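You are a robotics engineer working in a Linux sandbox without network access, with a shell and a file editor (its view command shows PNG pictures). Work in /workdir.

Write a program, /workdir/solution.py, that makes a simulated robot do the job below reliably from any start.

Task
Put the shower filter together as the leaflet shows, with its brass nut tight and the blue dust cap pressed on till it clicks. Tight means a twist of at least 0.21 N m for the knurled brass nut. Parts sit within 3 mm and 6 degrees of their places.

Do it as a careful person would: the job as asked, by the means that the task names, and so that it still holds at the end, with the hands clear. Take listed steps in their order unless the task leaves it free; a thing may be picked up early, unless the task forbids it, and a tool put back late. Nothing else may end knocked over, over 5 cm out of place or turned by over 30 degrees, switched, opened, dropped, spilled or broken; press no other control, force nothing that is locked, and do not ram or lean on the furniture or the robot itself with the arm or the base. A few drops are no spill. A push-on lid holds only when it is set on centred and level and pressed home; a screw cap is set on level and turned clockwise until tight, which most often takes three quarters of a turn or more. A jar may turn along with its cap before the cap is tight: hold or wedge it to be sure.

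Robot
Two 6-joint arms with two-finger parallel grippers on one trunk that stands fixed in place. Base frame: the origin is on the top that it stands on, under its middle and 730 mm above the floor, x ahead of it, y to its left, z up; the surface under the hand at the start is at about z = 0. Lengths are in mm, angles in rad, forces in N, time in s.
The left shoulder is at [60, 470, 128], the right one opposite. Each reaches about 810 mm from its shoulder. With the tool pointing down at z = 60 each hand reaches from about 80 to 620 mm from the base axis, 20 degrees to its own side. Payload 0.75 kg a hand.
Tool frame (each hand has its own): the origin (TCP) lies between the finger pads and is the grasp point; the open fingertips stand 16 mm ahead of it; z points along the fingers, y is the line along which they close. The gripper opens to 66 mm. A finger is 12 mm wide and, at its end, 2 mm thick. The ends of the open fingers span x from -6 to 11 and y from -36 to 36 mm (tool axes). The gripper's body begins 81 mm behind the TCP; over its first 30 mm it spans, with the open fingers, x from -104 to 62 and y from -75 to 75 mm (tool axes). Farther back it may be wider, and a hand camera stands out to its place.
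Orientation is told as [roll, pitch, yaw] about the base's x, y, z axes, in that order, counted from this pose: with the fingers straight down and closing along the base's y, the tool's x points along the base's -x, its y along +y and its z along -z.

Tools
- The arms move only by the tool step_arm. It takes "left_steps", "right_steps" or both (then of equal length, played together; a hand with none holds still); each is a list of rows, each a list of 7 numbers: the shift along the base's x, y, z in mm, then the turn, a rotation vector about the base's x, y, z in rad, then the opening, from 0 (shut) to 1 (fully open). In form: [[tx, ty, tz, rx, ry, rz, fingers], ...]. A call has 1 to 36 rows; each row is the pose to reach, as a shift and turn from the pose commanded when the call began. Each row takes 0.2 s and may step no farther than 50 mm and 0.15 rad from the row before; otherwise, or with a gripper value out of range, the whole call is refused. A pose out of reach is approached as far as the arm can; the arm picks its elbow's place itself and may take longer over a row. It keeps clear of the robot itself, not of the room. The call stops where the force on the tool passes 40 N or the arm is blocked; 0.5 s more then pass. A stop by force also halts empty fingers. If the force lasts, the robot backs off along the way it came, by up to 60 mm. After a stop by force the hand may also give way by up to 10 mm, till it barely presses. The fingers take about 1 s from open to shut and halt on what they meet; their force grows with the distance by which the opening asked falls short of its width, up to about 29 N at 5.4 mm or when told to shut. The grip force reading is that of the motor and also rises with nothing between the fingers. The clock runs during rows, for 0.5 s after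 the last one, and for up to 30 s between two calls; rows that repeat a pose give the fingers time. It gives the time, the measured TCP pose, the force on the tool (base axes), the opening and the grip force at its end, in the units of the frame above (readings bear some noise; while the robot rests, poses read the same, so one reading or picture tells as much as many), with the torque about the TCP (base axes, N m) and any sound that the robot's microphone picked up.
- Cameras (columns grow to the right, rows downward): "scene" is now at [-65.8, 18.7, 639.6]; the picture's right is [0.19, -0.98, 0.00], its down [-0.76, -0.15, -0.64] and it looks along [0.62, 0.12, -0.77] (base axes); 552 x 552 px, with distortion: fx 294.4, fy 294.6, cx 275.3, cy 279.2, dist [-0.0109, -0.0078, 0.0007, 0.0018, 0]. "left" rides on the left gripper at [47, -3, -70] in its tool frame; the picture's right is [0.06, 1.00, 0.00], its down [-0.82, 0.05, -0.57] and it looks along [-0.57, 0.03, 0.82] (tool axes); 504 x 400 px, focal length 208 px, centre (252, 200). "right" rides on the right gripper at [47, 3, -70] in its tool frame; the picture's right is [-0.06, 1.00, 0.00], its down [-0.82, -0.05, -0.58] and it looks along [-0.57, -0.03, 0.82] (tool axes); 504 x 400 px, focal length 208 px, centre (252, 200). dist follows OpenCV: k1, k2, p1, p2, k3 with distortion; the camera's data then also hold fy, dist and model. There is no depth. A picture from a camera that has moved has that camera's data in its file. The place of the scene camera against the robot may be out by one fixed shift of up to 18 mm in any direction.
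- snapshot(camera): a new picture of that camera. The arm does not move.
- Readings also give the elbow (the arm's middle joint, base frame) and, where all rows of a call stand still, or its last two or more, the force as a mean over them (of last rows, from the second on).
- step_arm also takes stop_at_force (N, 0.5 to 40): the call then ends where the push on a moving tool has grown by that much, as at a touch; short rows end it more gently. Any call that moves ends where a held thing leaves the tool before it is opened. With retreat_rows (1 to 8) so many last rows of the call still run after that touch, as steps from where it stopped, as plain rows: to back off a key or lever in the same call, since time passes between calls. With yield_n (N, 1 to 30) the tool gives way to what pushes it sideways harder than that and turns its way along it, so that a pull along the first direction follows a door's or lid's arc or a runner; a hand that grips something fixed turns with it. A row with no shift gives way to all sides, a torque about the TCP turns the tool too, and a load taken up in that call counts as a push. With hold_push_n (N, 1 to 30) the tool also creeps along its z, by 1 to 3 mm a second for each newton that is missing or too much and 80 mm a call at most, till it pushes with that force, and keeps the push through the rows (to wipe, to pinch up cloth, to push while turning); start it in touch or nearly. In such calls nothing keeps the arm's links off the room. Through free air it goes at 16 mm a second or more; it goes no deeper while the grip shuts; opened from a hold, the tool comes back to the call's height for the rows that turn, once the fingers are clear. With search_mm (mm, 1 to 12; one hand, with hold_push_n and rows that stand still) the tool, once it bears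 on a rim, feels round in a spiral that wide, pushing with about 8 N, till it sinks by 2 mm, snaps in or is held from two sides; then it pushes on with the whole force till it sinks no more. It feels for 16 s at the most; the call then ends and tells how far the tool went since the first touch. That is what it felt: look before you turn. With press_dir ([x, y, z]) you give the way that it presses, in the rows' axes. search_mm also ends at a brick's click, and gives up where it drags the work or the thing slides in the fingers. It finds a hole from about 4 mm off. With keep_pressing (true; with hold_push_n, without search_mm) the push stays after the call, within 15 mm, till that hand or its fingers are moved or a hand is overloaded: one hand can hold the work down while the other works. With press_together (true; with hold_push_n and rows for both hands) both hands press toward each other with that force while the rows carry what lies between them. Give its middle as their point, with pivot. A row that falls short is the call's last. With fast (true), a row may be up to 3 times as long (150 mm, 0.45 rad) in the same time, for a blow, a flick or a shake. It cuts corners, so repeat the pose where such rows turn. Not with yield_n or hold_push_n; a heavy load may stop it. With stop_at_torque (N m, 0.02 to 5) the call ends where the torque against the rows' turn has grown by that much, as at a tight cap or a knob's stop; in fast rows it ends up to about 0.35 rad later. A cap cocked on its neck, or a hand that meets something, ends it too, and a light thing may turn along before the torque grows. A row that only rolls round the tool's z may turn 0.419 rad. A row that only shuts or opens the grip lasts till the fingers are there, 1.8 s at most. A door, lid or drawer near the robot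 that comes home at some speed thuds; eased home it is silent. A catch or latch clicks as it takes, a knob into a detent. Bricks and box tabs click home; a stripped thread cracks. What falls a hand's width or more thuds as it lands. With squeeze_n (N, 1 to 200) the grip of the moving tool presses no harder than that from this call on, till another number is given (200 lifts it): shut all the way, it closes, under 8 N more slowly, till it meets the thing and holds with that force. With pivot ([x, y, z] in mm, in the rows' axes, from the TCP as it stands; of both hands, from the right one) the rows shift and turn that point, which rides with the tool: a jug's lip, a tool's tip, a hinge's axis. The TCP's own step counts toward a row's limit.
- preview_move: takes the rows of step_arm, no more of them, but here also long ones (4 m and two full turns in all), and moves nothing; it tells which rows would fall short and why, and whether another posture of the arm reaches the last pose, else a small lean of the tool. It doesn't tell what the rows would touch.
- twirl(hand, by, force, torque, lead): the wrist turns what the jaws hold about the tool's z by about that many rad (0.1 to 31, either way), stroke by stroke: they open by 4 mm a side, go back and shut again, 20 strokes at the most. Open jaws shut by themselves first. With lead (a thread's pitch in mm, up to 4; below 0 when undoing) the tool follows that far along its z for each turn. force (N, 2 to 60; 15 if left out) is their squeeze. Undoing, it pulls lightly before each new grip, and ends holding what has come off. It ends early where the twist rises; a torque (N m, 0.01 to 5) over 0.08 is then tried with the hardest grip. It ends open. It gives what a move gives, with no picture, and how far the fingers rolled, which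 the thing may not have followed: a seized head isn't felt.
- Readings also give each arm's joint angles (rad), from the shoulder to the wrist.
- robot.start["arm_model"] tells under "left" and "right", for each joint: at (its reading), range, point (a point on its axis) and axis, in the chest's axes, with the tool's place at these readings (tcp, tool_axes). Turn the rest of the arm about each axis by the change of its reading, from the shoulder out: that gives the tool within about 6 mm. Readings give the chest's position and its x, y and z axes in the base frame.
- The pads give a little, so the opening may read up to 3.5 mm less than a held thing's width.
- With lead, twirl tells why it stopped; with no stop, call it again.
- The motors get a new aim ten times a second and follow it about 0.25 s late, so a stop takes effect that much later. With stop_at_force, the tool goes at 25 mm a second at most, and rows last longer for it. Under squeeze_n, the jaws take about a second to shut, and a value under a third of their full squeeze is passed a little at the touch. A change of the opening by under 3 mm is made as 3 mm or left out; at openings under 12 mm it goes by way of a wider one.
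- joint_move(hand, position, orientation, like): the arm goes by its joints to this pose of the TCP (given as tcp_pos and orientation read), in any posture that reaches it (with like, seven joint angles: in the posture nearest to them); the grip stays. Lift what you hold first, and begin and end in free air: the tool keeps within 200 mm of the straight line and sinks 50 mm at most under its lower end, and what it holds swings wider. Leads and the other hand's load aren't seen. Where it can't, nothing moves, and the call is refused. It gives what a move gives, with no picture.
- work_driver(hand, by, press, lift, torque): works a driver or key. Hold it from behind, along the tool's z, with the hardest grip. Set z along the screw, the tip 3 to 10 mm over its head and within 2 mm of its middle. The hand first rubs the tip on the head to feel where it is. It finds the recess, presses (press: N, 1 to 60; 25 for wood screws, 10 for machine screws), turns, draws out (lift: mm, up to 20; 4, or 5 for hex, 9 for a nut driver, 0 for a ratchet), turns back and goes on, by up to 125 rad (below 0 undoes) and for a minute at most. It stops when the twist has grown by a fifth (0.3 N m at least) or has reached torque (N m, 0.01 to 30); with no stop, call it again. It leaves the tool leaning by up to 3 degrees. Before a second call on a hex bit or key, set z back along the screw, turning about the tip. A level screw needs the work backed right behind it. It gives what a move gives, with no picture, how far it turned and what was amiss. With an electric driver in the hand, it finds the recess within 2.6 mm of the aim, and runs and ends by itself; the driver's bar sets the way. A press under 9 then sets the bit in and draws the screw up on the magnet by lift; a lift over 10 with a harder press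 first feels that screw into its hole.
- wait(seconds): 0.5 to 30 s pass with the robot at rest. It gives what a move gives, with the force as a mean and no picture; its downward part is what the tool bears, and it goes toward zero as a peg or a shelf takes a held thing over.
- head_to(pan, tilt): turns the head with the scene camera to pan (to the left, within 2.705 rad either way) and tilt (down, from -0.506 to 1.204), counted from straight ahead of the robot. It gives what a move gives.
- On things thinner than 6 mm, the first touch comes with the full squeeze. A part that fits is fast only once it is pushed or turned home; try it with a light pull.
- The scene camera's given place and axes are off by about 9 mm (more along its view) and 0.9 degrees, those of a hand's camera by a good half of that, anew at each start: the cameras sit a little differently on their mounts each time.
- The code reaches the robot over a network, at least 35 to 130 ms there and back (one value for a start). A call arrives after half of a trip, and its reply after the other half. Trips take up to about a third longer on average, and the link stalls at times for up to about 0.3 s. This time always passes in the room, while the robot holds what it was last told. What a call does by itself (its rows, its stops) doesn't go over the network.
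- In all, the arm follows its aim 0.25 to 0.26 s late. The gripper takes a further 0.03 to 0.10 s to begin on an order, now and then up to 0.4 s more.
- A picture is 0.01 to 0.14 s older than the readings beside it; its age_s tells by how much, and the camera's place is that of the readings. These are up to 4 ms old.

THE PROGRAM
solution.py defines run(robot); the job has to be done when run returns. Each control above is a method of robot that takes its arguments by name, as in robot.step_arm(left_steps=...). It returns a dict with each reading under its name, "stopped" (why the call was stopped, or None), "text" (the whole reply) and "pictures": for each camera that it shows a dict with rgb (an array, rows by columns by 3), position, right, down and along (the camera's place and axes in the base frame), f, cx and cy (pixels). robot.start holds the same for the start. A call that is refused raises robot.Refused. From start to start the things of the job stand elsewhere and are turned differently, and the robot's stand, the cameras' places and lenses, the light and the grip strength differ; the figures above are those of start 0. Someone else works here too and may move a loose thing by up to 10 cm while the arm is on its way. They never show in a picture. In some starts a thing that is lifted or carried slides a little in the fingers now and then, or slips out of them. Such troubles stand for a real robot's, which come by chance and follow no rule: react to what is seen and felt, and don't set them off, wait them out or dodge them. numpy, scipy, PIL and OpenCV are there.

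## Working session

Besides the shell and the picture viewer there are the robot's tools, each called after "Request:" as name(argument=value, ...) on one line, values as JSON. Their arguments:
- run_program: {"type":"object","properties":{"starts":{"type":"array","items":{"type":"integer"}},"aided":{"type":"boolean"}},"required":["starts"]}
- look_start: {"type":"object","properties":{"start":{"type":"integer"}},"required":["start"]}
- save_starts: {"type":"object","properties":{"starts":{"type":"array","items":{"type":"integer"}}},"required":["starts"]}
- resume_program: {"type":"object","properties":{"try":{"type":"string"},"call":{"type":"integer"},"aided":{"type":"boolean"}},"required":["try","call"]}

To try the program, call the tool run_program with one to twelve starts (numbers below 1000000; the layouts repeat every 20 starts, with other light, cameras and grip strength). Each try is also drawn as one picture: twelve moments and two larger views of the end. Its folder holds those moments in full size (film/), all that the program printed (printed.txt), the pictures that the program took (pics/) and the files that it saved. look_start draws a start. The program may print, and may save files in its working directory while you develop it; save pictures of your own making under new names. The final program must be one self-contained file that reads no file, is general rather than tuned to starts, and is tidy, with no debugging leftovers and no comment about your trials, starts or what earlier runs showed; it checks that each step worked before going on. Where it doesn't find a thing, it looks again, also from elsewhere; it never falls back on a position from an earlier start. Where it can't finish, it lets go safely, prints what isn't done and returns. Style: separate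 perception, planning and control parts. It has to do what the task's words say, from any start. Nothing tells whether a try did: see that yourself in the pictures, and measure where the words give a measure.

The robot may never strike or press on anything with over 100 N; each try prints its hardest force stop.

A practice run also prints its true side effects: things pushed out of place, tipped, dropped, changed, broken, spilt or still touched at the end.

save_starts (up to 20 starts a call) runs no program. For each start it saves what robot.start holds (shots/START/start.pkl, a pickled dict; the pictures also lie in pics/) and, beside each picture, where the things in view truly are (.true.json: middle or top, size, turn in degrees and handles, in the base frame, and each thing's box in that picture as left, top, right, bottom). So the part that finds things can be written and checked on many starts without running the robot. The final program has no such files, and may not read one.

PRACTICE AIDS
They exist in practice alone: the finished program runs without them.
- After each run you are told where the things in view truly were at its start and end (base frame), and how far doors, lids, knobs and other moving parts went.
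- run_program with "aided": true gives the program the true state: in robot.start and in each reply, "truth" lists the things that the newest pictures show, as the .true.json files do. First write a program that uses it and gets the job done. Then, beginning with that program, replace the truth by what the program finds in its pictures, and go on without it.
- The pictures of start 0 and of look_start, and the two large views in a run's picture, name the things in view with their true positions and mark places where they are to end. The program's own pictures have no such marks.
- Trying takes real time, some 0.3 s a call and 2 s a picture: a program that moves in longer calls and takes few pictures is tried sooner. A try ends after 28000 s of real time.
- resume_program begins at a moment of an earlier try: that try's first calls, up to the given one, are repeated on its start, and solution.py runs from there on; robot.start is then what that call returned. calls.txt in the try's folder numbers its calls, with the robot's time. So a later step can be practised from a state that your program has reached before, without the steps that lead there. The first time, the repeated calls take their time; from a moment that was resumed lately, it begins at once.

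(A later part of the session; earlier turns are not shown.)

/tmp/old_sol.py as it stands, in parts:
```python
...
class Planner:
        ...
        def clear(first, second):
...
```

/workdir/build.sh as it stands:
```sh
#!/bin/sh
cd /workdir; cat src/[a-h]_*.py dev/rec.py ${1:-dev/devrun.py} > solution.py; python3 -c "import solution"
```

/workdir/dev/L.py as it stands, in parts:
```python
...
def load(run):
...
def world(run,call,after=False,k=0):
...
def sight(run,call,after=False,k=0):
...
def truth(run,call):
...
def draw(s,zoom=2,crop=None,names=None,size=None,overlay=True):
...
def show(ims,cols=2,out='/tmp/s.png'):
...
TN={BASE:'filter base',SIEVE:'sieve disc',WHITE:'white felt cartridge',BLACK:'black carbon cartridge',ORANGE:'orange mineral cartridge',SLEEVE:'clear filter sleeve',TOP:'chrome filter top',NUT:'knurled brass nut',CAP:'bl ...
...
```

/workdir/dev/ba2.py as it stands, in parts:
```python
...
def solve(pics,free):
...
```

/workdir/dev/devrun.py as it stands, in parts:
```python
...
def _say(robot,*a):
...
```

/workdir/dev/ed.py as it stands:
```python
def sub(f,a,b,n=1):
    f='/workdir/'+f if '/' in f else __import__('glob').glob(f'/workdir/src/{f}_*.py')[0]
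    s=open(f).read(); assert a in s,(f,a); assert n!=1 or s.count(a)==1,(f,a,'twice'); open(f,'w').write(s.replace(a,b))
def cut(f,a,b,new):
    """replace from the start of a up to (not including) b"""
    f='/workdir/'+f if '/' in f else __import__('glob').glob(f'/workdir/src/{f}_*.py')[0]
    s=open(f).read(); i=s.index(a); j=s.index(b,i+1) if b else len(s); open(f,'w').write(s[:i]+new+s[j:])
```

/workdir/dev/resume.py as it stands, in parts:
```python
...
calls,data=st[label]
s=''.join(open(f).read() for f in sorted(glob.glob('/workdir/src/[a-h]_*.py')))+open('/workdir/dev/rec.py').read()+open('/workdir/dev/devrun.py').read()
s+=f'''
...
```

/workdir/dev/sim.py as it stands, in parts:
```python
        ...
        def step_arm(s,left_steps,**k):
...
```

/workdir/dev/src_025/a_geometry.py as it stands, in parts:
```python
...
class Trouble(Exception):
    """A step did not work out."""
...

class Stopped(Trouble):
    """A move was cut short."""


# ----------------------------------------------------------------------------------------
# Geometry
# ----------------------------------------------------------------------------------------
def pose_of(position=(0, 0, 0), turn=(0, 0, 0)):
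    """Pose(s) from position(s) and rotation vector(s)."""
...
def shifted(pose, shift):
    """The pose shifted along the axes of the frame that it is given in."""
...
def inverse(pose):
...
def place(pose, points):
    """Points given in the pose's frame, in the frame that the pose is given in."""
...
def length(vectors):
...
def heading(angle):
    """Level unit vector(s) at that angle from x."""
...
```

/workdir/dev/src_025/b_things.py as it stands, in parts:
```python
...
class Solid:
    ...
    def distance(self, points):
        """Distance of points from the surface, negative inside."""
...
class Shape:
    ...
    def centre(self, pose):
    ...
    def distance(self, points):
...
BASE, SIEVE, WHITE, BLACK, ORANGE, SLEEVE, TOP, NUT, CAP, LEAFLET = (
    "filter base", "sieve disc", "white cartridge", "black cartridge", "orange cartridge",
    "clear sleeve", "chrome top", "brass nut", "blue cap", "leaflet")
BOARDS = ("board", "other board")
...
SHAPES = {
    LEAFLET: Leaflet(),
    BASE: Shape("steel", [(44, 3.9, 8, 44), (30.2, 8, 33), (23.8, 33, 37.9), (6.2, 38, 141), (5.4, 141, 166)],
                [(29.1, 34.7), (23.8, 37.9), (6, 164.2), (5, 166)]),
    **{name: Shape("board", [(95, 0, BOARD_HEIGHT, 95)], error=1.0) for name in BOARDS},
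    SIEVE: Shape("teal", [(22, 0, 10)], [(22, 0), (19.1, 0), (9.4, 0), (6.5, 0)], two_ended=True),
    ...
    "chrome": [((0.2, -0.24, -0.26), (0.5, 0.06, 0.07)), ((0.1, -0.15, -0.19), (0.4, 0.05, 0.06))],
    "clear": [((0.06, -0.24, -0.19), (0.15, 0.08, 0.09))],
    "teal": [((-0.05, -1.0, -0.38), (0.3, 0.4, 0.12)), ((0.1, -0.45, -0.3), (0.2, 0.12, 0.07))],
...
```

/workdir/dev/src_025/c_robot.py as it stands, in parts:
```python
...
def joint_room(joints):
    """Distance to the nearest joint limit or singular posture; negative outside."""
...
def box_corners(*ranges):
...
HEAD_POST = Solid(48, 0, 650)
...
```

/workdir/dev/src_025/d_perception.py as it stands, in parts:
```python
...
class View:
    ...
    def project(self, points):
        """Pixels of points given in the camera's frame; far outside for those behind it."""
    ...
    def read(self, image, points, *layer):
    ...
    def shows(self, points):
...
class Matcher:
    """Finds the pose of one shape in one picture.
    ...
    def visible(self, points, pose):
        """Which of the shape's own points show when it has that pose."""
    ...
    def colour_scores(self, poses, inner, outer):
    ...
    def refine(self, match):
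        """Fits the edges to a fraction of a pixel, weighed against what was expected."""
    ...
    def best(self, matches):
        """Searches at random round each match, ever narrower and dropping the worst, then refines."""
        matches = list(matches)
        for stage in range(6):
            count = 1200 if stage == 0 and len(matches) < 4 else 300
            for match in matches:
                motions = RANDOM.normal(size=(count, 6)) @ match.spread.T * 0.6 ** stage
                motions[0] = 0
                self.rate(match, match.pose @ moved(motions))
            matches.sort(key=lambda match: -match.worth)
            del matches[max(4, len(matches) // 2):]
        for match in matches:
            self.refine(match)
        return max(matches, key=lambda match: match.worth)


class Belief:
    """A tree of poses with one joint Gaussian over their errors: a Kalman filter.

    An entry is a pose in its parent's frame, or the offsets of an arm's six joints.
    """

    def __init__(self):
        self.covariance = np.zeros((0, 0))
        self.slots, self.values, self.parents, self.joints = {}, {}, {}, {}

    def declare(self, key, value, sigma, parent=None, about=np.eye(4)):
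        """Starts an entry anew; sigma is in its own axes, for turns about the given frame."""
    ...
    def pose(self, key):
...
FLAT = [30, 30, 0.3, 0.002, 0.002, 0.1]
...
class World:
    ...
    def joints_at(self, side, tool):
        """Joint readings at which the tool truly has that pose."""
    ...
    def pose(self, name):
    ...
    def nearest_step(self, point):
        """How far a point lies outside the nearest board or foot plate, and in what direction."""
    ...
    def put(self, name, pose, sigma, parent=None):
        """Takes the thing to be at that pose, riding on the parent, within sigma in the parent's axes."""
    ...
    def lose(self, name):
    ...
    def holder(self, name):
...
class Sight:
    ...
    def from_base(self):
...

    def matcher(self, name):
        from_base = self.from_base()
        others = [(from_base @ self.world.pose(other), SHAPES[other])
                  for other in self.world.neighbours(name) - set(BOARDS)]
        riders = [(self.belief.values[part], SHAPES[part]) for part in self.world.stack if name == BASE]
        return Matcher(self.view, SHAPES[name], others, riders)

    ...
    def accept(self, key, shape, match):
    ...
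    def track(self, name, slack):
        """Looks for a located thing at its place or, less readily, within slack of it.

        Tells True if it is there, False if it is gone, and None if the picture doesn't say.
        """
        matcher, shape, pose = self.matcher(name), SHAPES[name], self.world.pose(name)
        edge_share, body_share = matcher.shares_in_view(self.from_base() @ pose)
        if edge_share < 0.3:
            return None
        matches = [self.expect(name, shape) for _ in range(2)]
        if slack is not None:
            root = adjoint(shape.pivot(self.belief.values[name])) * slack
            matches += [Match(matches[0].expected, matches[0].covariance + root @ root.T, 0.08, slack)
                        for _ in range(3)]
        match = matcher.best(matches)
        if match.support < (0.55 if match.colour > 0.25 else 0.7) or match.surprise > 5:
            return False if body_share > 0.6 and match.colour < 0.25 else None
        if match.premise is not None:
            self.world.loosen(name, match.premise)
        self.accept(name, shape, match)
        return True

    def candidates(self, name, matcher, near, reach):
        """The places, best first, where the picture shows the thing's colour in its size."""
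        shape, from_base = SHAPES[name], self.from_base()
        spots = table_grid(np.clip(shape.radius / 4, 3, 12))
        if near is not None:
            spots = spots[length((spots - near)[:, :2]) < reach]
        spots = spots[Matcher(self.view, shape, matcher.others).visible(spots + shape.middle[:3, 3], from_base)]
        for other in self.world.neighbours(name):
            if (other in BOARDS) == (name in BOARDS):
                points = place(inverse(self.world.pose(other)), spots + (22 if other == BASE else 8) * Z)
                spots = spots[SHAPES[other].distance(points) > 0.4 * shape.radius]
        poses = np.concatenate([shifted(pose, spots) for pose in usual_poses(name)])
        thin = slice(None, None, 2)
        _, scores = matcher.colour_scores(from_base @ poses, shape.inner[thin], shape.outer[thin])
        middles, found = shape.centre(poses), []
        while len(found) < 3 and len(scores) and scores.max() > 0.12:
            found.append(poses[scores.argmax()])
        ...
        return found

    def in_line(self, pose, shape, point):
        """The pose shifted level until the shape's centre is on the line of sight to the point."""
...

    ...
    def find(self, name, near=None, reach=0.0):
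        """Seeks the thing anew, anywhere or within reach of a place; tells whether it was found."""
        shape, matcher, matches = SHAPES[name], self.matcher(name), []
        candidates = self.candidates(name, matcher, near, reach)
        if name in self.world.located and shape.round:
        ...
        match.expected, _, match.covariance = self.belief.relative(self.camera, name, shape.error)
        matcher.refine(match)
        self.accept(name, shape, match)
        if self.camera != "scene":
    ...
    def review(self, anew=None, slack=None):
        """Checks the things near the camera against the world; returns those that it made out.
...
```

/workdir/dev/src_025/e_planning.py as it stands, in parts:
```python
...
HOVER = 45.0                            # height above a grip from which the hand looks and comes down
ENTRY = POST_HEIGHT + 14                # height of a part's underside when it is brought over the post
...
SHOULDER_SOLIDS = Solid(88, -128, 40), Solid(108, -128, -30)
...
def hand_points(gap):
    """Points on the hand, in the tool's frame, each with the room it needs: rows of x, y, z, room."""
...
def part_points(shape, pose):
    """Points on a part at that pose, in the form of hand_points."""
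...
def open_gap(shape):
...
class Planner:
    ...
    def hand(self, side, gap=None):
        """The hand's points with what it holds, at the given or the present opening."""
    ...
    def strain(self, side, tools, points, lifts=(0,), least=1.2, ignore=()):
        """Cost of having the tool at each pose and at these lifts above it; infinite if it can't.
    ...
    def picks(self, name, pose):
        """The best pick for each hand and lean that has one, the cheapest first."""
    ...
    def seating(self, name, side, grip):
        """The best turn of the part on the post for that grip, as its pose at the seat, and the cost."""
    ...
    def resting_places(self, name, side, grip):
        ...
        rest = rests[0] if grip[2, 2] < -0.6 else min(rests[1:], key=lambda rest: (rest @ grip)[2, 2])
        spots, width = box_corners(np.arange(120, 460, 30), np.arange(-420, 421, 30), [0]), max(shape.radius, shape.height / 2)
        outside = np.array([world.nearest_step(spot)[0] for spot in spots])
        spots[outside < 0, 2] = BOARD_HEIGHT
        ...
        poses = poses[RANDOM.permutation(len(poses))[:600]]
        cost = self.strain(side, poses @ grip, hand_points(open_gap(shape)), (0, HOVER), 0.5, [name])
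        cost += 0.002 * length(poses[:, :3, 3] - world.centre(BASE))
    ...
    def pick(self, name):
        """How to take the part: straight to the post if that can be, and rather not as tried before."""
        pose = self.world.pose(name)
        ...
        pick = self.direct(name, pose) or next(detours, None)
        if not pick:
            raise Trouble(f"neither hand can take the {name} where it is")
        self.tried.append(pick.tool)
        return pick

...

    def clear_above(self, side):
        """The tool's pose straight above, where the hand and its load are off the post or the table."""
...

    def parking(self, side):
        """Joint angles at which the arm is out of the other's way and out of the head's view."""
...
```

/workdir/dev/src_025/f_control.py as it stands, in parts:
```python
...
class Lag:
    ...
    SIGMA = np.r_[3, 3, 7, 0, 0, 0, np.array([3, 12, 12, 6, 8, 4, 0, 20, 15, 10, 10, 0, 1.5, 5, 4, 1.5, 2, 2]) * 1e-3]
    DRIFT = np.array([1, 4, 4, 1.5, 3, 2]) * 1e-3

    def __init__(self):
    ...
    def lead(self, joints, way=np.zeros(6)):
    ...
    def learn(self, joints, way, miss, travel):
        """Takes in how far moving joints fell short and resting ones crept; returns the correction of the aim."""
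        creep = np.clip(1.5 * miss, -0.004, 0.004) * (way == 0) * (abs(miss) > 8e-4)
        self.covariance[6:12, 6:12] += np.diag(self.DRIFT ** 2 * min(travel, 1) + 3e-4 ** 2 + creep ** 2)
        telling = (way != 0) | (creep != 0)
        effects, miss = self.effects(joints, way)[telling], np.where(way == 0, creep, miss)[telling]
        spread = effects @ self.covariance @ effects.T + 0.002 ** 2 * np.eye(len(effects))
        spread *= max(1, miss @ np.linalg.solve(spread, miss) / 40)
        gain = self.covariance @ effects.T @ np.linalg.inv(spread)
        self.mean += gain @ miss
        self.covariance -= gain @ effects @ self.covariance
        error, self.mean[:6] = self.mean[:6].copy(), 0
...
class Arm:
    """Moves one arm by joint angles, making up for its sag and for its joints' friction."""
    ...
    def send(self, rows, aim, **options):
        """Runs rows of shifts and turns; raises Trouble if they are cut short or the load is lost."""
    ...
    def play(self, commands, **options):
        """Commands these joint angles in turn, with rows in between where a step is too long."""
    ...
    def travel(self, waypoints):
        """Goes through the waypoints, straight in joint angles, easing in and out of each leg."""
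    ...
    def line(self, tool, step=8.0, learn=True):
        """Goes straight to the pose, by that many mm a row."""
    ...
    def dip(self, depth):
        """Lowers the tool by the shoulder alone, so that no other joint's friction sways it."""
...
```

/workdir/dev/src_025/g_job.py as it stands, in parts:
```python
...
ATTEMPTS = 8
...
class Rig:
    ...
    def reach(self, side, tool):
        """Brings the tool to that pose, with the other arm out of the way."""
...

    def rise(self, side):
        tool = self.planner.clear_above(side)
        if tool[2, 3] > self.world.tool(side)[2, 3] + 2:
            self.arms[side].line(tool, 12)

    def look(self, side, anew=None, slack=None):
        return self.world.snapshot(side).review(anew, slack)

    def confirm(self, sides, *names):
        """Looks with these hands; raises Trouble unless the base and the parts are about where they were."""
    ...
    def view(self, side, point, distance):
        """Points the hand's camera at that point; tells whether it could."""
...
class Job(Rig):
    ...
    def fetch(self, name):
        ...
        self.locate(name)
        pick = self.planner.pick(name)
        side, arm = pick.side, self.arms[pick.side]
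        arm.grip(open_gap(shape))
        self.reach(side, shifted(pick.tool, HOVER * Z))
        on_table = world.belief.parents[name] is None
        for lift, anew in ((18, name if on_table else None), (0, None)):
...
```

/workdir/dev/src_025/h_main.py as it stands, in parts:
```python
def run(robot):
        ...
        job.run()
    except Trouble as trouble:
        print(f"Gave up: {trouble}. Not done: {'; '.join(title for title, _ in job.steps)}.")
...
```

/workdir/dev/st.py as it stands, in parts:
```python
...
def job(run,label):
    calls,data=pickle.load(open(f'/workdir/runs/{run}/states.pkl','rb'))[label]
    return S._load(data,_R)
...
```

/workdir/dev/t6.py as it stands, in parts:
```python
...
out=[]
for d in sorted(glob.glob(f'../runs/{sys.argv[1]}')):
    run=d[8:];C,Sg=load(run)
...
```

```bash
cd /workdir/dev && cat > t3.py <<'EOF'
from st import *
ims=[]
for run,k,n in (('025_start33',24,SIEVE),('023_start12',116,ORANGE)):
    s=sight(run,k,True,0); ims.append(draw(s,1.5,names=[n])); print(s.world.centre(n),truth(run,k).get(TN[n]),world(run,k).centre(n))
show(ims,2)
EOF
OMP_NUM_THREADS=1 python3 t3.py; sed -n 14,34p ../runs/025_start33/trace.txt | cut -c1-150
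```

```text
[313.24 444.2   24.64] {'name': 'sieve disc', 'centre': [421.0, 464.0, 5.0], 'size': [44.0, 44.0, 10.0], 'yaw': -25.0, 'tilt': 0, 'foot_top_z': [0.0, 10.0]} [324.16 442.94  11.76]
[363.31 248.86  24.56] {'name': 'orange mineral cartridge', 'centre': [317.0, 214.0, 12.0], 'size': [43.0, 43.0, 24.0], 'yaw': 104.0, 'tilt': 0, 'foot_top_z': [0.0, 24.0]} [355.31 254.01  18.34]
[18]    study True
[18] > study blue cap right
[20]    study True
[20] > mount sieve disc
[20] > fetch sieve disc
[24] TROUBLE the sieve disc lies otherwise than it seemed
[24] > mount sieve disc
[24] > fetch sieve disc
[28] TROUBLE the sieve disc doesn't show where it was
[28] > mount sieve disc
[28] > fetch sieve disc
[31] > study sieve disc left
[33]    study True
[42]    fetch left 43.2 lean 1 grip [ 2.4 -0.1 16.8]
[42] > thread sieve disc left
[46] > enter sieve disc 166.0
[46] > align sieve disc 166.0
[54]    slack sieve disc
[55]    align 2 [0. 0.] [-0.8  0.1  9.1  0.8  0.8  2.8]
[58]    enter [ -0.9  -1.5 156.7]
[58] > release_height sieve disc left
```

View /tmp/s.png

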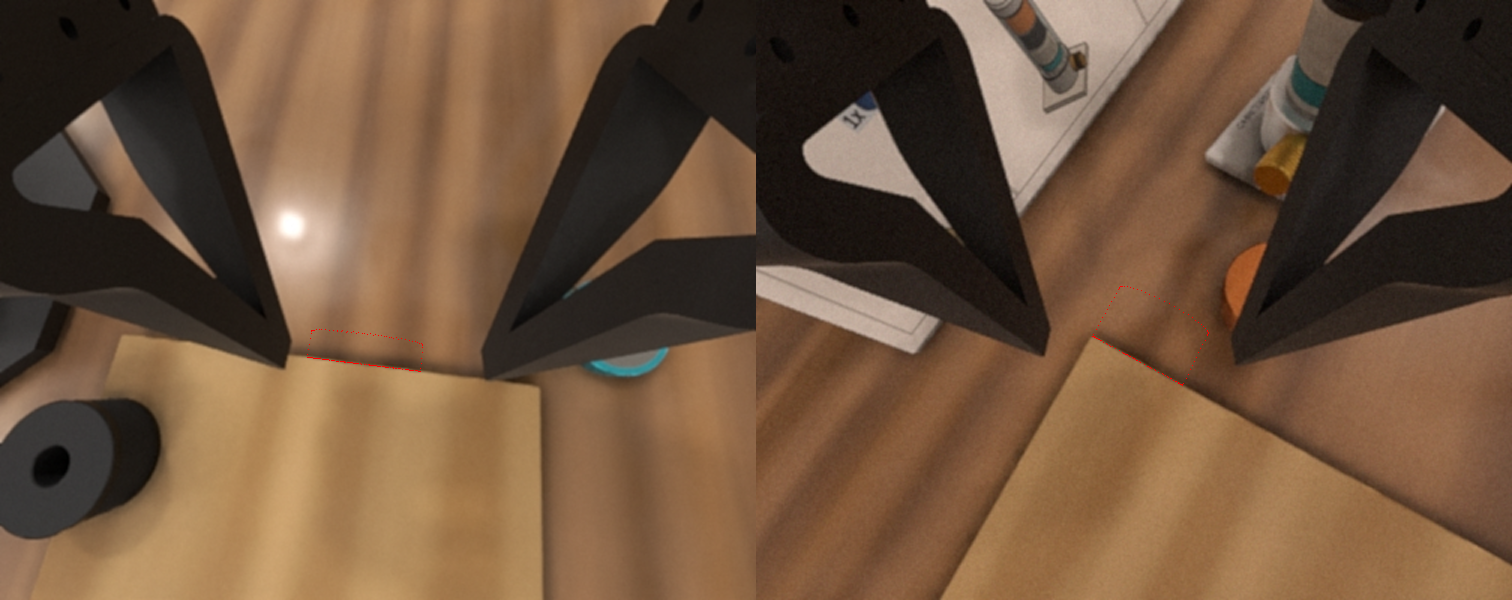

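```bash
cd /workdir/dev && python3 - <<'EOF'
from ed import *
sub('d','''        return max(matches, key=lambda match: match.worth)

''','''        return max(matches, key=lambda match: match.worth)


class Seeker(Matcher):
    """A matcher for a thing that may lie anywhere. It marks down poses behind or inside other things."""

    def rate(self, match, tries):
        super().rate(match, tries)
        points = place(match.pose, self.shape.inner)
        hidden = self.view.shows(points) & ~self.visible(self.shape.inner, match.pose)
        inside = sum(shape.distance(place(inverse(where), points)) < -1 for where, shape in self.others)
        match.score -= hidden.mean() + 3 * np.mean(inside)

''')
sub('d','''    def matcher(self, name):''','''    def matcher(self, name, kind=Matcher):''')
sub('d','''        return Matcher(self.view, SHAPES[name], others, riders)''','''        return kind(self.view, SHAPES[name], others, riders)''')
sub('d','''shape, matcher, matches = SHAPES[name], self.matcher(name), []''','''shape, matcher, matches = SHAPES[name], self.matcher(name, Seeker), []''')
EOF
../build.sh && cat > t7.py <<'EOF'
# redo every recorded search and list the quality figures of the results
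from st import *
import glob
rec=[]
best=Matcher.best
def spy(self,matches):
    m=best(self,matches)
    if isinstance(self,Seeker): rec.append((self.shape,m.worth,m.colour,m.support))
    return m
Matcher.best=spy
out=[]
for d in sorted(glob.glob(f'../runs/{sys.argv[1]}')):
    run=d[8:];C,Sg=load(run)
    for k in sorted(Sg):
        for i,e in enumerate(Sg[k]):
            name=e[2][0] if e[1] in('find','review') and e[2] else None
            if name not in TN: continue
            s=sight(run,k,False,i);rec.clear();old=world(run,k,1,i)
            if e[1]=='find': r=s.find(name)
            else: r=name in s.review(*e[2])
            T=truth(run,k).get(TN[name]);q=[x[1:] for x in rec if x[0] is SHAPES[name]]
            f=lambda w,ok:round(length((w.centre(name)-T['centre'])[:2])) if ok and T else None
            out.append((run,k,e[0],name,f(old,name in old.located),f(s.world,r),*(np.round(q[-1],2) if q else (0,0,0))))
pickle.dump(out,open(sys.argv[2],'wb'))
EOF
(OMP_NUM_THREADS=1 python3 t7.py '025_*' /tmp/a.pkl & OMP_NUM_THREADS=1 python3 t7.py '023_*' /tmp/b.pkl; wait) ; cat > t8.py <<'EOF'
import pickle,numpy as np
O=pickle.load(open('/tmp/a.pkl','rb'))+pickle.load(open('/tmp/b.pkl','rb'))
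for o in O:
    if o[5] is None or o[5]>30 or o[4] is None or o[4]>30: print(*o)
for cam in (1,0):
  for n in sorted({o[3] for o in O}):
    v=np.array([o[6:] for o in O if o[3]==n and (o[2]=='scene')==cam and o[5] is not None and o[5]<=30])
    if len(v): print('scene' if cam else 'hand',n,len(v),'min',v.min(0),'median',np.median(v,0).round(2))
EOF
python3 t8.py
```

```text
025_start20 3 scene clear sleeve 200 24 1.04 0.96 0.74
025_start20 16 right clear sleeve 224 None 0.45 0.82 0.59
025_start30 208 scene clear sleeve 216 6 0.95 0.62 0.75
025_start30 210 left clear sleeve 234 None 0.48 0.75 0.29
025_start30 213 left clear sleeve 241 None 0.56 0.79 0.33
025_start30 218 left clear sleeve 239 None 0.42 0.77 0.36
025_start30 221 left clear sleeve 223 None 0.38 0.41 0.2
025_start33 24 left sieve disc 110 107 0.87 0.0 0.8
025_start33 28 left sieve disc None 9 1.02 0.45 0.64
025_start34 181 scene clear sleeve 266 185 0.68 0.87 0.61
025_start34 183 left clear sleeve 296 None 0.59 0.7 0.65
025_start39 3 scene sieve disc 31 31 1.42 0.98 0.62
025_start39 3 scene clear sleeve 34 33 1.08 0.97 0.78
023_start12 3 scene brass nut 31 31 1.35 0.88 0.85
023_start12 116 left orange cartridge 58 48 0.78 0.0 0.79
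023_start18 3 scene white cartridge 31 31 1.65 0.98 0.93
023_start18 3 scene chrome top 32 32 1.44 0.99 0.68
023_start18 3 scene clear sleeve 33 33 1.0 0.95 0.78
scene black cartridge 22 min [1.29 0.88 0.89] median [1.56 0.96 0.94]
scene blue cap 22 min [1.   0.47 0.67] median [1.46 0.86 0.87]
scene brass nut 21 min [1.22 0.76 0.78] median [1.41 0.88 0.9 ]
scene chrome top 21 min [1.21 0.78 0.62] median [1.46 0.99 0.72]
scene clear sleeve 21 min [0.94 0.62 0.69] median [1.05 0.97 0.77]
scene filter base 24 min [1.05 0.87 0.67] median [1.32 0.91 0.84]
scene orange cartridge 26 min [1.12 0.89 0.7 ] median [1.44 0.93 0.88]
scene sieve disc 22 min [1.19 0.94 0.57] median [1.39 0.97 0.65]
scene white cartridge 21 min [1.45 0.9  0.75] median [1.61 0.96 0.92]
hand black cartridge 48 min [1.33 0.93 0.61] median [1.54 0.97 0.88]
hand blue cap 38 min [1.12 0.45 0.52] median [1.46 0.92 0.75]
hand brass nut 31 min [0.72 0.24 0.7 ] median [1.43 0.9  0.86]
hand chrome top 30 min [1.01 0.02 0.77] median [1.56 0.99 0.85]
hand clear sleeve 41 min [0.92 0.33 0.57] median [1.15 0.96 0.81]
hand orange cartridge 41 min [1.09 0.36 0.49] median [1.53 0.96 0.86]
hand sieve disc 47 min [1.02 0.45 0.64] median [1.63 0.96 0.9 ]
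hand white cartridge 38 min [1.47 0.79 0.84] median [1.68 0.97 0.88]
```

```bash
cd /workdir/dev && cat > t9.py <<'EOF'
from st import *
run,k='025_start34',181
s=sight(run,k);m=s.matcher(SLEEVE,Seeker)
print([SHAPES[SLEEVE].centre(c).round() for c in s.candidates(SLEEVE,m,None,0)],truth(run,k)[TN[SLEEVE]])
ims=[]
for run,k,i in (('025_start34',181,0),('025_start20',3,10),('025_start30',208,0)):
    s=sight(run,k,0,i);m=s.matcher(SLEEVE,Seeker);s.candidates(SLEEVE,m,None,0)
    ims.append(np.repeat((s.view.likeness['clear'][...,:1]*255).astype(np.uint8),3,2)[100:450])
    T=truth(run,k)[TN[SLEEVE]];px=s.view.project(place(s.from_base(),np.array(T['centre']))[0]).astype(int)
    t=s.view.tones[px[1]-6:px[1]+6,px[0]-6:px[0]+6].reshape(-1,3);print(t.mean(0),t.std(0))
show(ims,3)
EOF
OMP_NUM_THREADS=1 python3 t9.py
```

```text
[array([ 466., -103.,   31.]), array([ 676., -535.,   31.]), array([229.,  30.,  51.])] {'name': 'clear filter sleeve', 'centre': [312.0, -222.0, 36.0], 'size': [56.0, 56.0, 94.0], 'yaw': 165.0, 'tilt': 90, 'foot_top_z': [6.0, 66.0]}
[ 0.4  -0.39 -0.34] [0.1  0.01 0.01]
[ 0.12 -0.33 -0.3 ] [0.06 0.05 0.04]
[ 0.35 -0.39 -0.35] [0.03 0.01 0.01]
```

View /tmp/s.png

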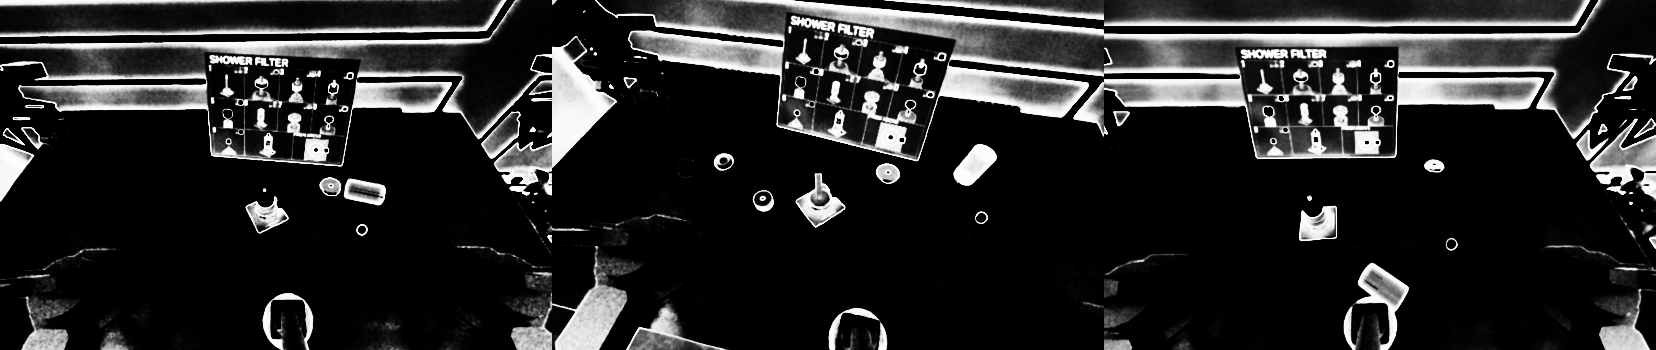

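```bash
cd /workdir/dev && cat > t10.py <<'EOF'
from st import *
import glob
out=[]
for d in sorted(glob.glob(f'../runs/{sys.argv[1]}')):
    run=d[8:];C,Sg=load(run)
    for k in sorted(Sg):
        i=len(Sg[k])-1;e=Sg[k][i]
        if e[0]!='scene' and not (isinstance(e[4],set) and SLEEVE in e[4]): continue
        w=world(run,k,1,i);T=truth(run,k).get(TN[SLEEVE])
        if not T or SLEEVE not in w.located or length(w.centre(SLEEVE)-T['centre'])>36: continue
        s=sight(run,k,1,i);m=s.matcher(SLEEVE);pose=s.from_base()@w.pose(SLEEVE);P=SHAPES[SLEEVE].inner
        P=P[m.visible(P,pose)]
        state='held' if w.holder(SLEEVE) else 'post' if SLEEVE in w.at_post else 'lying' if T['tilt']>60 else 'standing'
        if len(P)>20: out.append((run,e[0]=='scene',state,s.view.read(s.view.tones,place(pose,P))))
pickle.dump(out,open(sys.argv[2],'wb'))
EOF
(OMP_NUM_THREADS=1 python3 t10.py '025_*' /tmp/c.pkl & OMP_NUM_THREADS=1 python3 t10.py '023_*' /tmp/d.pkl; wait); python3 - <<'EOF'
import pickle,numpy as np
np.set_printoptions(precision=2,suppress=True,linewidth=200)
O=pickle.load(open('/tmp/c.pkl','rb'))+pickle.load(open('/tmp/d.pkl','rb'))
for sc in (1,0):
  for st in ('standing','lying','held','post'):
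    v=[o[3] for o in O if o[1]==sc and o[2]==st]
    if v:
        a=np.concatenate(v);print('scene' if sc else 'hand',st,len(v),*np.percentile(a,[5,25,50,75,95],axis=0).T)
EOF
```

```text
scene standing 27 [-0.01  0.06  0.11  0.15  0.2 ] [-0.36 -0.33 -0.27 -0.25 -0.15] [-0.33 -0.31 -0.26 -0.21 -0.15]
scene lying 1 [0.05 0.18 0.26 0.32 0.44] [-0.4  -0.38 -0.36 -0.31 -0.26] [-0.35 -0.34 -0.33 -0.3  -0.25]
hand standing 108 [-0.15 -0.06 -0.    0.07  0.18] [-0.34 -0.31 -0.24 -0.2  -0.11] [-0.3  -0.24 -0.21 -0.15 -0.05]
hand lying 3 [-0.02  0.09  0.17  0.22  0.36] [-0.41 -0.38 -0.35 -0.33 -0.27] [-0.35 -0.33 -0.32 -0.31 -0.27]
hand held 291 [-0.13 -0.04  0.03  0.1   0.22] [-0.41 -0.36 -0.32 -0.24 -0.12] [-0.32 -0.28 -0.25 -0.21 -0.13]
```

```bash
cd /workdir/dev && python3 - <<'EOF'
from ed import *
sub('b','''    "clear": [((0.06, -0.24, -0.19), (0.15, 0.08, 0.09))],''','''    "clear": [((0.04, -0.24, -0.19), (0.14, 0.08, 0.09)), ((0.2, -0.36, -0.31), (0.17, 0.05, 0.05))],''')
cut('d','''    def rate(self, match, tries):
        super().rate''','''class Belief:''','''    def burial(self, pose):
        points = place(pose, self.shape.inner)
        hidden = self.view.shows(points) & ~self.visible(self.shape.inner, pose)
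        inside = sum(shape.distance(place(inverse(where), points)) < -1 for where, shape in self.others)
        return hidden.mean() + 3 * np.mean(inside)

    def rate(self, match, tries):
        super().rate(match, tries)
        match.score -= self.burial(match.pose)


''')
cut('d','''        while len(found) < 3 and len(scores)''','''    def in_line(''','''        while len(found) < 4 and len(scores) and scores.max() > 0.12:
            best = scores.argmax()
            plausible = seeker.burial(from_base @ poses[best]) < 0.5
            found += [poses[best]] * int(plausible)
            scores[length(middles - middles[best]) < (1.5 if plausible else 0.5) * shape.radius] = 0
        return found

''')
sub('d','def candidates(self, name, matcher, near, reach):','def candidates(self, name, seeker, near, reach):')
sub('d','Matcher(self.view, shape, matcher.others).visible(spots','Matcher(self.view, shape, seeker.others).visible(spots')
sub('d','_, scores = matcher.colour_scores(from_base','_, scores = seeker.colour_scores(from_base')
sub('d','''shape, matcher, matches = SHAPES[name], self.matcher(name, Seeker), []
        candidates = self.candidates(name, matcher, near, reach)''','''shape, seeker, matches = SHAPES[name], self.matcher(name, Seeker), []
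        candidates = self.candidates(name, seeker, near, reach)''')
sub('d','''        match = matcher.best(matches)
        if match.worth < 0.65 or match.colour < 0.2 and match.support < 0.7:
            return False''','''        match = seeker.best(matches)
        if match.worth < (0.7 if match.colour > 0.2 else 0.95):
            return False''')
sub('d','''        matcher.refine(match)
        self.accept(name, shape, match)''','''        seeker.refine(match)
        self.accept(name, shape, match)''')
sub('f','''        creep = np.clip(1.5 * miss, -0.004, 0.004) * (way == 0) * (abs(miss) > 8e-4)
        self.covariance[6:12, 6:12] += np.diag(self.DRIFT ** 2 * min(travel, 1) + 3e-4 ** 2 + creep ** 2)
        telling = (way != 0) | (creep != 0)
        effects, miss = self.effects(joints, way)[telling], np.where(way == 0, creep, miss)[telling]
        spread = effects @ self.covariance @ effects.T + 0.002 ** 2 * np.eye(len(effects))
        spread *= max(1, miss @ np.linalg.solve(spread, miss) / 40)
''','''        creep = np.clip(1.5 * miss, -0.004, 0.004) * (way == 0) * (abs(miss) > 8e-4)
        self.covariance[:12, :12] += np.diag(self.DRIFT ** 2 * min(travel, 1) + self.WANDER ** 2)
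        self.covariance[6:12, 6:12] += np.diag(creep ** 2)
        telling = (way != 0) | (creep != 0)
        miss = np.where(way == 0, creep + miss - np.clip(miss, -0.008, 0.008), miss)[telling]
        effects = self.effects(joints, way)[telling]
        spread = effects @ self.covariance @ effects.T + 0.002 ** 2 * np.eye(len(effects))
        spread *= max(1, miss @ np.linalg.solve(spread, miss) / 60)
''')
sub('f','''    DRIFT = np.array([1, 4, 4, 1.5, 3, 2]) * 1e-3
''','''    DRIFT = np.r_[1, 1, 1, 0, 0, 0, np.array([1, 4, 4, 1.5, 3, 2]) * 1e-3]      # of aim and sag, in a long move
    WANDER = np.r_[0.1, 0.1, 0.1, 0, 0, 0, np.full(6, 3e-4)]                    # and in any move
''')
EOF
../build.sh; (OMP_NUM_THREADS=1 python3 t7.py '025_*' /tmp/a.pkl & OMP_NUM_THREADS=1 python3 t7.py '023_*' /tmp/b.pkl; wait) ; python3 t8.py
```

```text
025_start20 3 scene clear sleeve 200 24 1.06 1.0 0.75
025_start20 16 right clear sleeve 224 None 0.43 0.85 0.66
025_start30 208 scene clear sleeve 216 4 1.18 1.0 0.85
025_start30 210 left clear sleeve 234 None 0.52 0.91 0.38
025_start30 213 left clear sleeve 241 None 0.45 0.47 0.33
025_start30 218 left clear sleeve 239 None 0.66 0.58 0.52
025_start30 221 left clear sleeve 223 None 0.36 0.35 0.2
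025_start33 24 left sieve disc 110 None 0.89 0.0 0.79
025_start33 28 left sieve disc None None 0.32 0.26 0.26
025_start34 181 scene clear sleeve 266 6 0.97 0.99 0.77
025_start34 183 left clear sleeve 296 None 0.6 0.82 0.46
025_start39 3 scene sieve disc 31 31 1.42 0.98 0.62
025_start39 3 scene clear sleeve 34 33 1.1 1.0 0.84
023_start12 3 scene brass nut 31 31 1.35 0.88 0.85
023_start12 116 left orange cartridge 58 None 0.78 0.0 0.75
023_start18 3 scene white cartridge 31 31 1.65 0.98 0.93
023_start18 3 scene chrome top 32 32 1.43 0.99 0.68
023_start18 3 scene clear sleeve 33 37 1.03 1.0 0.74
023_start4 3 scene orange cartridge 29 31 1.44 0.91 0.9
scene black cartridge 22 min [1.28 0.88 0.89] median [1.56 0.96 0.94]
scene blue cap 22 min [1.   0.81 0.76] median [1.46 0.86 0.87]
scene brass nut 21 min [1.14 0.76 0.79] median [1.42 0.86 0.9 ]
scene chrome top 21 min [1.23 0.79 0.63] median [1.46 0.99 0.72]
scene clear sleeve 22 min [0.96 0.83 0.69] median [1.06 1.   0.76]
scene filter base 24 min [1.11 0.87 0.7 ] median [1.32 0.92 0.84]
scene orange cartridge 25 min [1.14 0.89 0.68] median [1.44 0.93 0.88]
scene sieve disc 22 min [1.2  0.94 0.57] median [1.39 0.97 0.66]
scene white cartridge 21 min [1.45 0.9  0.75] median [1.61 0.96 0.93]
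hand black cartridge 48 min [1.33 0.93 0.62] median [1.54 0.97 0.88]
hand blue cap 38 min [1.13 0.45 0.52] median [1.46 0.92 0.74]
hand brass nut 31 min [0.72 0.24 0.7 ] median [1.43 0.9  0.85]
hand chrome top 30 min [1.01 0.02 0.76] median [1.56 0.99 0.85]
hand clear sleeve 41 min [0.91 0.33 0.6 ] median [1.15 0.98 0.8 ]
hand orange cartridge 41 min [1.09 0.36 0.51] median [1.53 0.96 0.85]
hand sieve disc 46 min [1.5  0.8  0.77] median [1.62 0.96 0.9 ]
hand white cartridge 38 min [1.47 0.79 0.84] median [1.68 0.97 0.88]
```

```bash
cd /workdir/dev && cat > drops.py <<'EOF'
# planner coverage for parts that come to rest anywhere
from st import *
import glob
rng=np.random.default_rng(int(sys.argv[1]))
KEY={SIEVE:'sieve',WHITE:'white',ORANGE:'orange',SLEEVE:'sleeve',TOP:'top',NUT:'nut',CAP:'cap'}
RUNS=['025_start26','025_start28','025_start29','025_start31','025_start33','025_start35']
def sample(w,name,how):
    sh=SHAPES[name]
    while True:
        spot=np.array([rng.uniform(60,500),rng.uniform(-350,450),0]) if rng.random()<.6 else w.pose(BASE)[:3,3]*[1,1,0]+rng.uniform(50,130)*heading(rng.uniform(0,7))
        out=w.nearest_step(spot)[0]
        if -5<out<(sh.radius if how!='lying' else max(sh.radius*.7,0)): continue
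        rest={'standing':np.eye(4),'upended':pose_of(sh.height*Z,np.pi*X),'lying':pose_of(sh.radius*Z,np.pi/2*X)@inverse(sh.middle)}[how]
        pose=pose_of(spot+8*Z*(out<0),rng.uniform(0,7)*Z)@rest
        P=part_points(sh,pose)[:,:3]
        d=min([SHAPES[o].distance(place(inverse(w.pose(o)),P)).min() for o in w.located-{name}]+[HEAD_POST.distance(P).min()]+[s.distance(place(inverse(p),P)).min() for p in w.shoulders.values() for s in SHOULDER_SOLIDS])
        if d>-.7: return pose
out=[]
for name,how in eval(sys.argv[3]):
    t=time.time();res=[]
    for n in range(int(sys.argv[2])):
        run=RUNS[n%len(RUNS)];st=pickle.load(open(f'/workdir/runs/{run}/states.pkl','rb'))
        j=job(run,next(l for l in st if l.startswith('mount_'+KEY[name])));w,p=j.world,j.planner
        pose=sample(w,name,how);w.put(name,pose,FLAT);w.studied.add(name)
        try: k=p.pick(name); r='direct' if np.isfinite(p.seating(name,k.side,k.grip)[1]) else 'relay'
        except Trouble: r='nopick' if not p.picks(name,pose) else 'noway'
        res.append(r);out.append((run,name,how,pose,r))
        if r[:2]=='no':
            c=SHAPES[name].centre(pose);near=min((SHAPES[o].distance(place(inverse(w.pose(o)),c))[0],o) for o in w.located-{name,*BOARDS})
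            print('   ',r,run,c.round(),'near',near[1],round(near[0]))
    print(name,how,{r:res.count(r) for r in set(res)},round(time.time()-t),'s',flush=True)
pickle.dump(out,open(f'/tmp/drops{sys.argv[1]}.pkl','wb'))
EOF
export OMP_NUM_THREADS=1; timeout 560 python3 drops.py 1 24 "[(SLEEVE,'lying'),(WHITE,'lying'),(WHITE,'standing'),(SIEVE,'standing'),(SLEEVE,'standing')]" > /tmp/a.txt & timeout 560 python3 drops.py 2 24 "[(TOP,'upended'),(TOP,'lying'),(NUT,'lying'),(NUT,'standing'),(CAP,'lying'),(CAP,'upended')]" > /tmp/b.txt; wait; cat /tmp/a.txt /tmp/b.txt
```

```text
    nopick 025_start29 [429. 231.  28.] near leaflet 2
clear sleeve lying {'nopick': 1, 'relay': 3, 'direct': 20} 8 s
    nopick 025_start28 [430. -38.  22.] near leaflet 43
    nopick 025_start31 [503. 102.  22.] near leaflet 0
white cartridge lying {'nopick': 2, 'direct': 22} 7 s
    nopick 025_start26 [468. 148.  12.] near leaflet 38
    nopick 025_start28 [477. 169.  12.] near leaflet 99
    nopick 025_start33 [476. 300.  12.] near leaflet 6
    nopick 025_start26 [494. -25.  12.] near leaflet 62
white cartridge standing {'nopick': 4, 'direct': 20} 26 s
    nopick 025_start29 [ 484. -139.    5.] near leaflet 48
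sieve disc standing {'nopick': 1, 'direct': 23} 12 s
    nopick 025_start26 [494. -38.  47.] near leaflet 46
    nopick 025_start28 [421. -80.  47.] near leaflet 23
clear sleeve standing {'nopick': 2, 'direct': 22} 30 s
    nopick 025_start26 [439.   1.   9.] near leaflet 17
    nopick 025_start28 [79. 24.  9.] near filter base 72
chrome top upended {'relay': 22, 'nopick': 2} 9 s
    nopick 025_start26 [448.  98.  29.] near leaflet 15
    nopick 025_start31 [500.  56.  29.] near leaflet 11
    nopick 025_start31 [494. 143.  29.] near leaflet 7
    nopick 025_start28 [474. 144.  29.] near leaflet 87
    nopick 025_start29 [422.  16.  29.] near leaflet 12
chrome top lying {'direct': 15, 'nopick': 5, 'relay': 4} 5 s
    nopick 025_start26 [418. 199.  15.] near leaflet 2
    nopick 025_start31 [474. 101.  15.] near leaflet 22
    nopick 025_start26 [434. 265.  15.] near leaflet 15
    nopick 025_start33 [186.  56.  15.] near filter base 18
    nopick 025_start26 [404. 223.  15.] near leaflet 14
    nopick 025_start28 [365.  24.  15.] near leaflet 6
brass nut lying {'nopick': 6, 'direct': 18} 9 s
brass nut standing {'direct': 24} 20 s
    nopick 025_start28 [372. 265.  10.] near leaflet 16
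    nopick 025_start31 [463.  82.  10.] near filter base 11
    nopick 025_start35 [280.  37.  10.] near filter base 12
    nopick 025_start35 [295.  53.  10.] near filter base 30
    nopick 025_start35 [299. -69.  10.] near filter base 14
blue cap lying {'relay': 6, 'nopick': 5, 'direct': 13} 6 s
    nopick 025_start28 [ 460. -103.    8.] near leaflet 74
    nopick 025_start31 [454.  94.   8.] near filter base 15
blue cap upended {'relay': 22, 'nopick': 2} 9 s
```

```bash
cd /workdir/dev && python3 - <<'EOF'
from ed import *
cut('e','    def clear_above(self, side):','    def parking(self','''    def way_up(self, side):
        """The lift that takes the hand and its load off the post or the table, and how much of it is in reach."""
        world, tool = self.world, self.world.tool(side)
        points = place(tool, self.hand(side)[:, :3])
        near_post = BASE in world.located and length((tool - world.pose(BASE))[:2, 3]) < 22 + 60 * (tool[2, 3] > 120)
        lifts = np.linspace(0, max((ENTRY + 2 if near_post else HOVER) - points[:, 2].min(), 0), 40)
        room = joint_room(world.joints_at(side, shifted(tool, np.outer(lifts, Z))))
        return lifts[-1], lifts[np.cumprod(room[1:] > np.clip(room[0] - 0.01, -0.18, -0.05)).sum()]

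''')
cut('g','    def rise(self, side):','    def look(self','''    def rise(self, side):
        """Lifts the hand clear: straight up as far as the arm reaches, and then by the shoulder."""
        arm, (lift, straight) = self.arms[side], self.planner.way_up(side)
        if straight > 2:
            arm.line(shifted(arm.tool, straight * Z), 12)
        if lift > straight + 2:
            arm.dip(straight - lift)

''')
sub('e','''        spots, width = box_corners(np.arange(120, 460, 30), np.arange(-420, 421, 30), [0]), max(shape.radius, shape.height / 2)
''','''        points, width = hand_points(open_gap(shape)), max(shape.radius, shape.height / 2)
        rest = shifted(rest, max(1.5 - min(place(rest @ grip, points[:, :3])[:, 2] - points[:, 3]), 0) * Z)
        spots = box_corners(np.arange(120, 460, 30), np.arange(-420, 421, 30), [0])
''')
sub('e','cost = self.strain(side, poses @ grip, hand_points(open_gap(shape)), (0, HOVER), 0.5, [name])','cost = self.strain(side, poses @ grip, points, (0, HOVER), 0.5, [name])')
sub('e','''        """How to take the part: straight to the post if that can be, and rather not as tried before."""''','''        """How to take the part, or None: straight to the post if that can be, and rather not as tried before."""''')
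sub('e','''        if not pick:
            raise Trouble(f"neither hand can take the {name} where it is")
        self.tried.append(pick.tool)
        return pick''','''        if pick:
            self.tried.append(pick.tool)
        return pick''')
sub('g','''        pick = self.planner.pick(name)
''','''        pick = self.planner.pick(name)
        if not pick:
            world.lose(name)
            raise Trouble(f"neither hand can take the {name} where it is")
''')
sub('a','''class Stopped(Trouble):
    """A move was cut short."""
''','''class Stopped(Trouble):
    """A move was cut short."""


MISHAPS = Trouble, np.linalg.LinAlgError
''')
sub('g','''            except Trouble:
                if attempt == ATTEMPTS - 1:''','''            except MISHAPS:
                if attempt == ATTEMPTS - 1:''')
sub('h','except Trouble as trouble','except MISHAPS as trouble',2)
sub('dev/drops.py',"""try: k=p.pick(name); r='direct' if np.isfinite(p.seating(name,k.side,k.grip)[1]) else 'relay'
        except Trouble: r='nopick' if not p.picks(name,pose) else 'noway'""","""k=p.pick(name)
        if k: r='direct' if np.isfinite(p.seating(name,k.side,k.grip)[1]) else 'relay'
        else: r='nopick' if not p.picks(name,pose) else 'noway'""")
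open('/workdir/dev/droprun.py','w').write(open('/workdir/dev/devrun.py').read()+'''
# practice only: lets parts go on purpose in mid-carry
_DROP_P=0.5
_inst0=_instrument
def _instrument(robot):
    _inst0(robot)
    rng=np.random.default_rng(int(abs(sum(robot.start['left_tcp_pos']))*10+robot.start['pictures']['scene']['f']*100)); done=set(); travel=Arm.travel
    def tr(self,waypoints):
        name=self.world.held[self.side]
        if name and name not in done:
            done.add(name)
            if rng.random()<_DROP_P:
                follow=self.follow
                def part(path):
                    del self.follow
                    n=int(rng.uniform(.15,.95)*len(path))+1
                    self.play([q+self.lag.lead(q) for q in path[:n]])
                    _say(robot,'DROP',name,self.world.centre(name))
                    self.opening=min(1,(self.world.gaps[self.side]+9)/66)
                    self.robot.step_arm(**{self.side+'_steps':[[0,0,0,0,0,0,self.opening]]*2})
                    self.opening=0.0
                    self.send(np.zeros((3,6)),self.aim)
                self.follow=part
        return travel(self,waypoints)
    Arm.travel=tr
''')
EOF
python3 resume.py 025_start39 thread_nut_right_238
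```

```text
resume 025_start39 call 238
```

Request:
resume_program(try="025_start39", call=238, aided=true)

```text
start 39: the program ran to its end; ended at 1103 s after 271 calls; force stops 0; side effects: none; picture: runs/026_start39/film.png
truly, at the start (base frame, mm): filter base middle [228.0, 67.0, 83.0], turned -105.0 degrees; sieve disc middle [201.0, 301.0, 13.0], turned -54.0 degrees; white felt cartridge middle [184.0, 203.0, 20.0], turned -119.0 degrees; black carbon cartridge middle [214.0, 394.0, 12.0], turned 20.0 degrees; orange mineral cartridge middle [347.0, 180.0, 12.0], turned -111.0 degrees; clear filter sleeve middle [341.0, -263.0, 55.0], turned -95.0 degrees; chrome filter top middle [312.0, -106.0, 15.0], turned 172.0 degrees; knurled brass nut middle [333.0, -352.0, 6.0], turned -166.0 degrees; blue dust cap middle [92.0, -227.0, 8.0], turned 44.0 degrees; shower filter leaflet middle [492.0, 8.0, 133.0], turned -91.0 degrees; cartridge board middle [239.0, 276.0, 4.0], turned -75.0 degrees; housing board middle [273.0, -209.0, 4.0], turned -95.0 degrees
truly, at the end (base frame, mm): filter base middle [289.0, 108.0, 83.0], turned -109.0 degrees; sieve disc middle [291.0, 111.0, 44.0], turned -65.0 degrees; white felt cartridge middle [290.0, 111.0, 61.0], turned -121.0 degrees; black carbon cartridge middle [290.0, 111.0, 85.0], turned 71.0 degrees; orange mineral cartridge middle [290.0, 111.0, 109.0], turned -87.0 degrees; clear filter sleeve middle [291.0, 110.0, 81.0], turned -167.0 degrees; chrome filter top middle [291.0, 110.0, 132.0], turned -144.0 degrees; knurled brass nut middle [290.0, 110.0, 148.0], turned 51.0 degrees; blue dust cap middle [92.0, -227.0, 8.0], turned 44.0 degrees; cartridge board middle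 [239.0, 276.0, 4.0], turned -75.0 degrees; shower filter leaflet middle [492.0, 8.0, 133.0], turned -91.0 degrees; housing board middle [273.0, -209.0, 4.0], turned -95.0 degrees
The nut is tight: it bore a twist of 0.44 N m.
line 1840, in persist
    return step()
  File "solution.py", line 1851, in stand_clear
    self.park(*self.from_above())
    ~~~~~~~~~^^^^^^^^^^^^^^^^^^^^
  File "solution.py", line 1709, in park
    self.go(first, self.planner.parking(first))
    ~~~~~~~^^^^^^^^^^^^^^^^^^^^^^^^^^^^^^^^^^^^
  File "solution.py", line 1693, in go
    self.arms[side].travel(self.planner.route(side, joints))
                           ~~~~~~~~~~~~~~~~~~^^^^^^^^^^^^^^
  File "solution.py", line 1449, in route
    raise Blocked(f"the {side} arm has no clear way")
<run_path>.Blocked: the right arm has no clear way

259:brass nut has slid in the fingers 266:" 281:" 287:" 303:" 310:" 505:right arm has no clear way 505:" 507:" 507:" 509:" 509:" 509:" 509:" 509:" 509:" 509:" 509:" 509:" 509:" 509:" 509:" cpu 53
```

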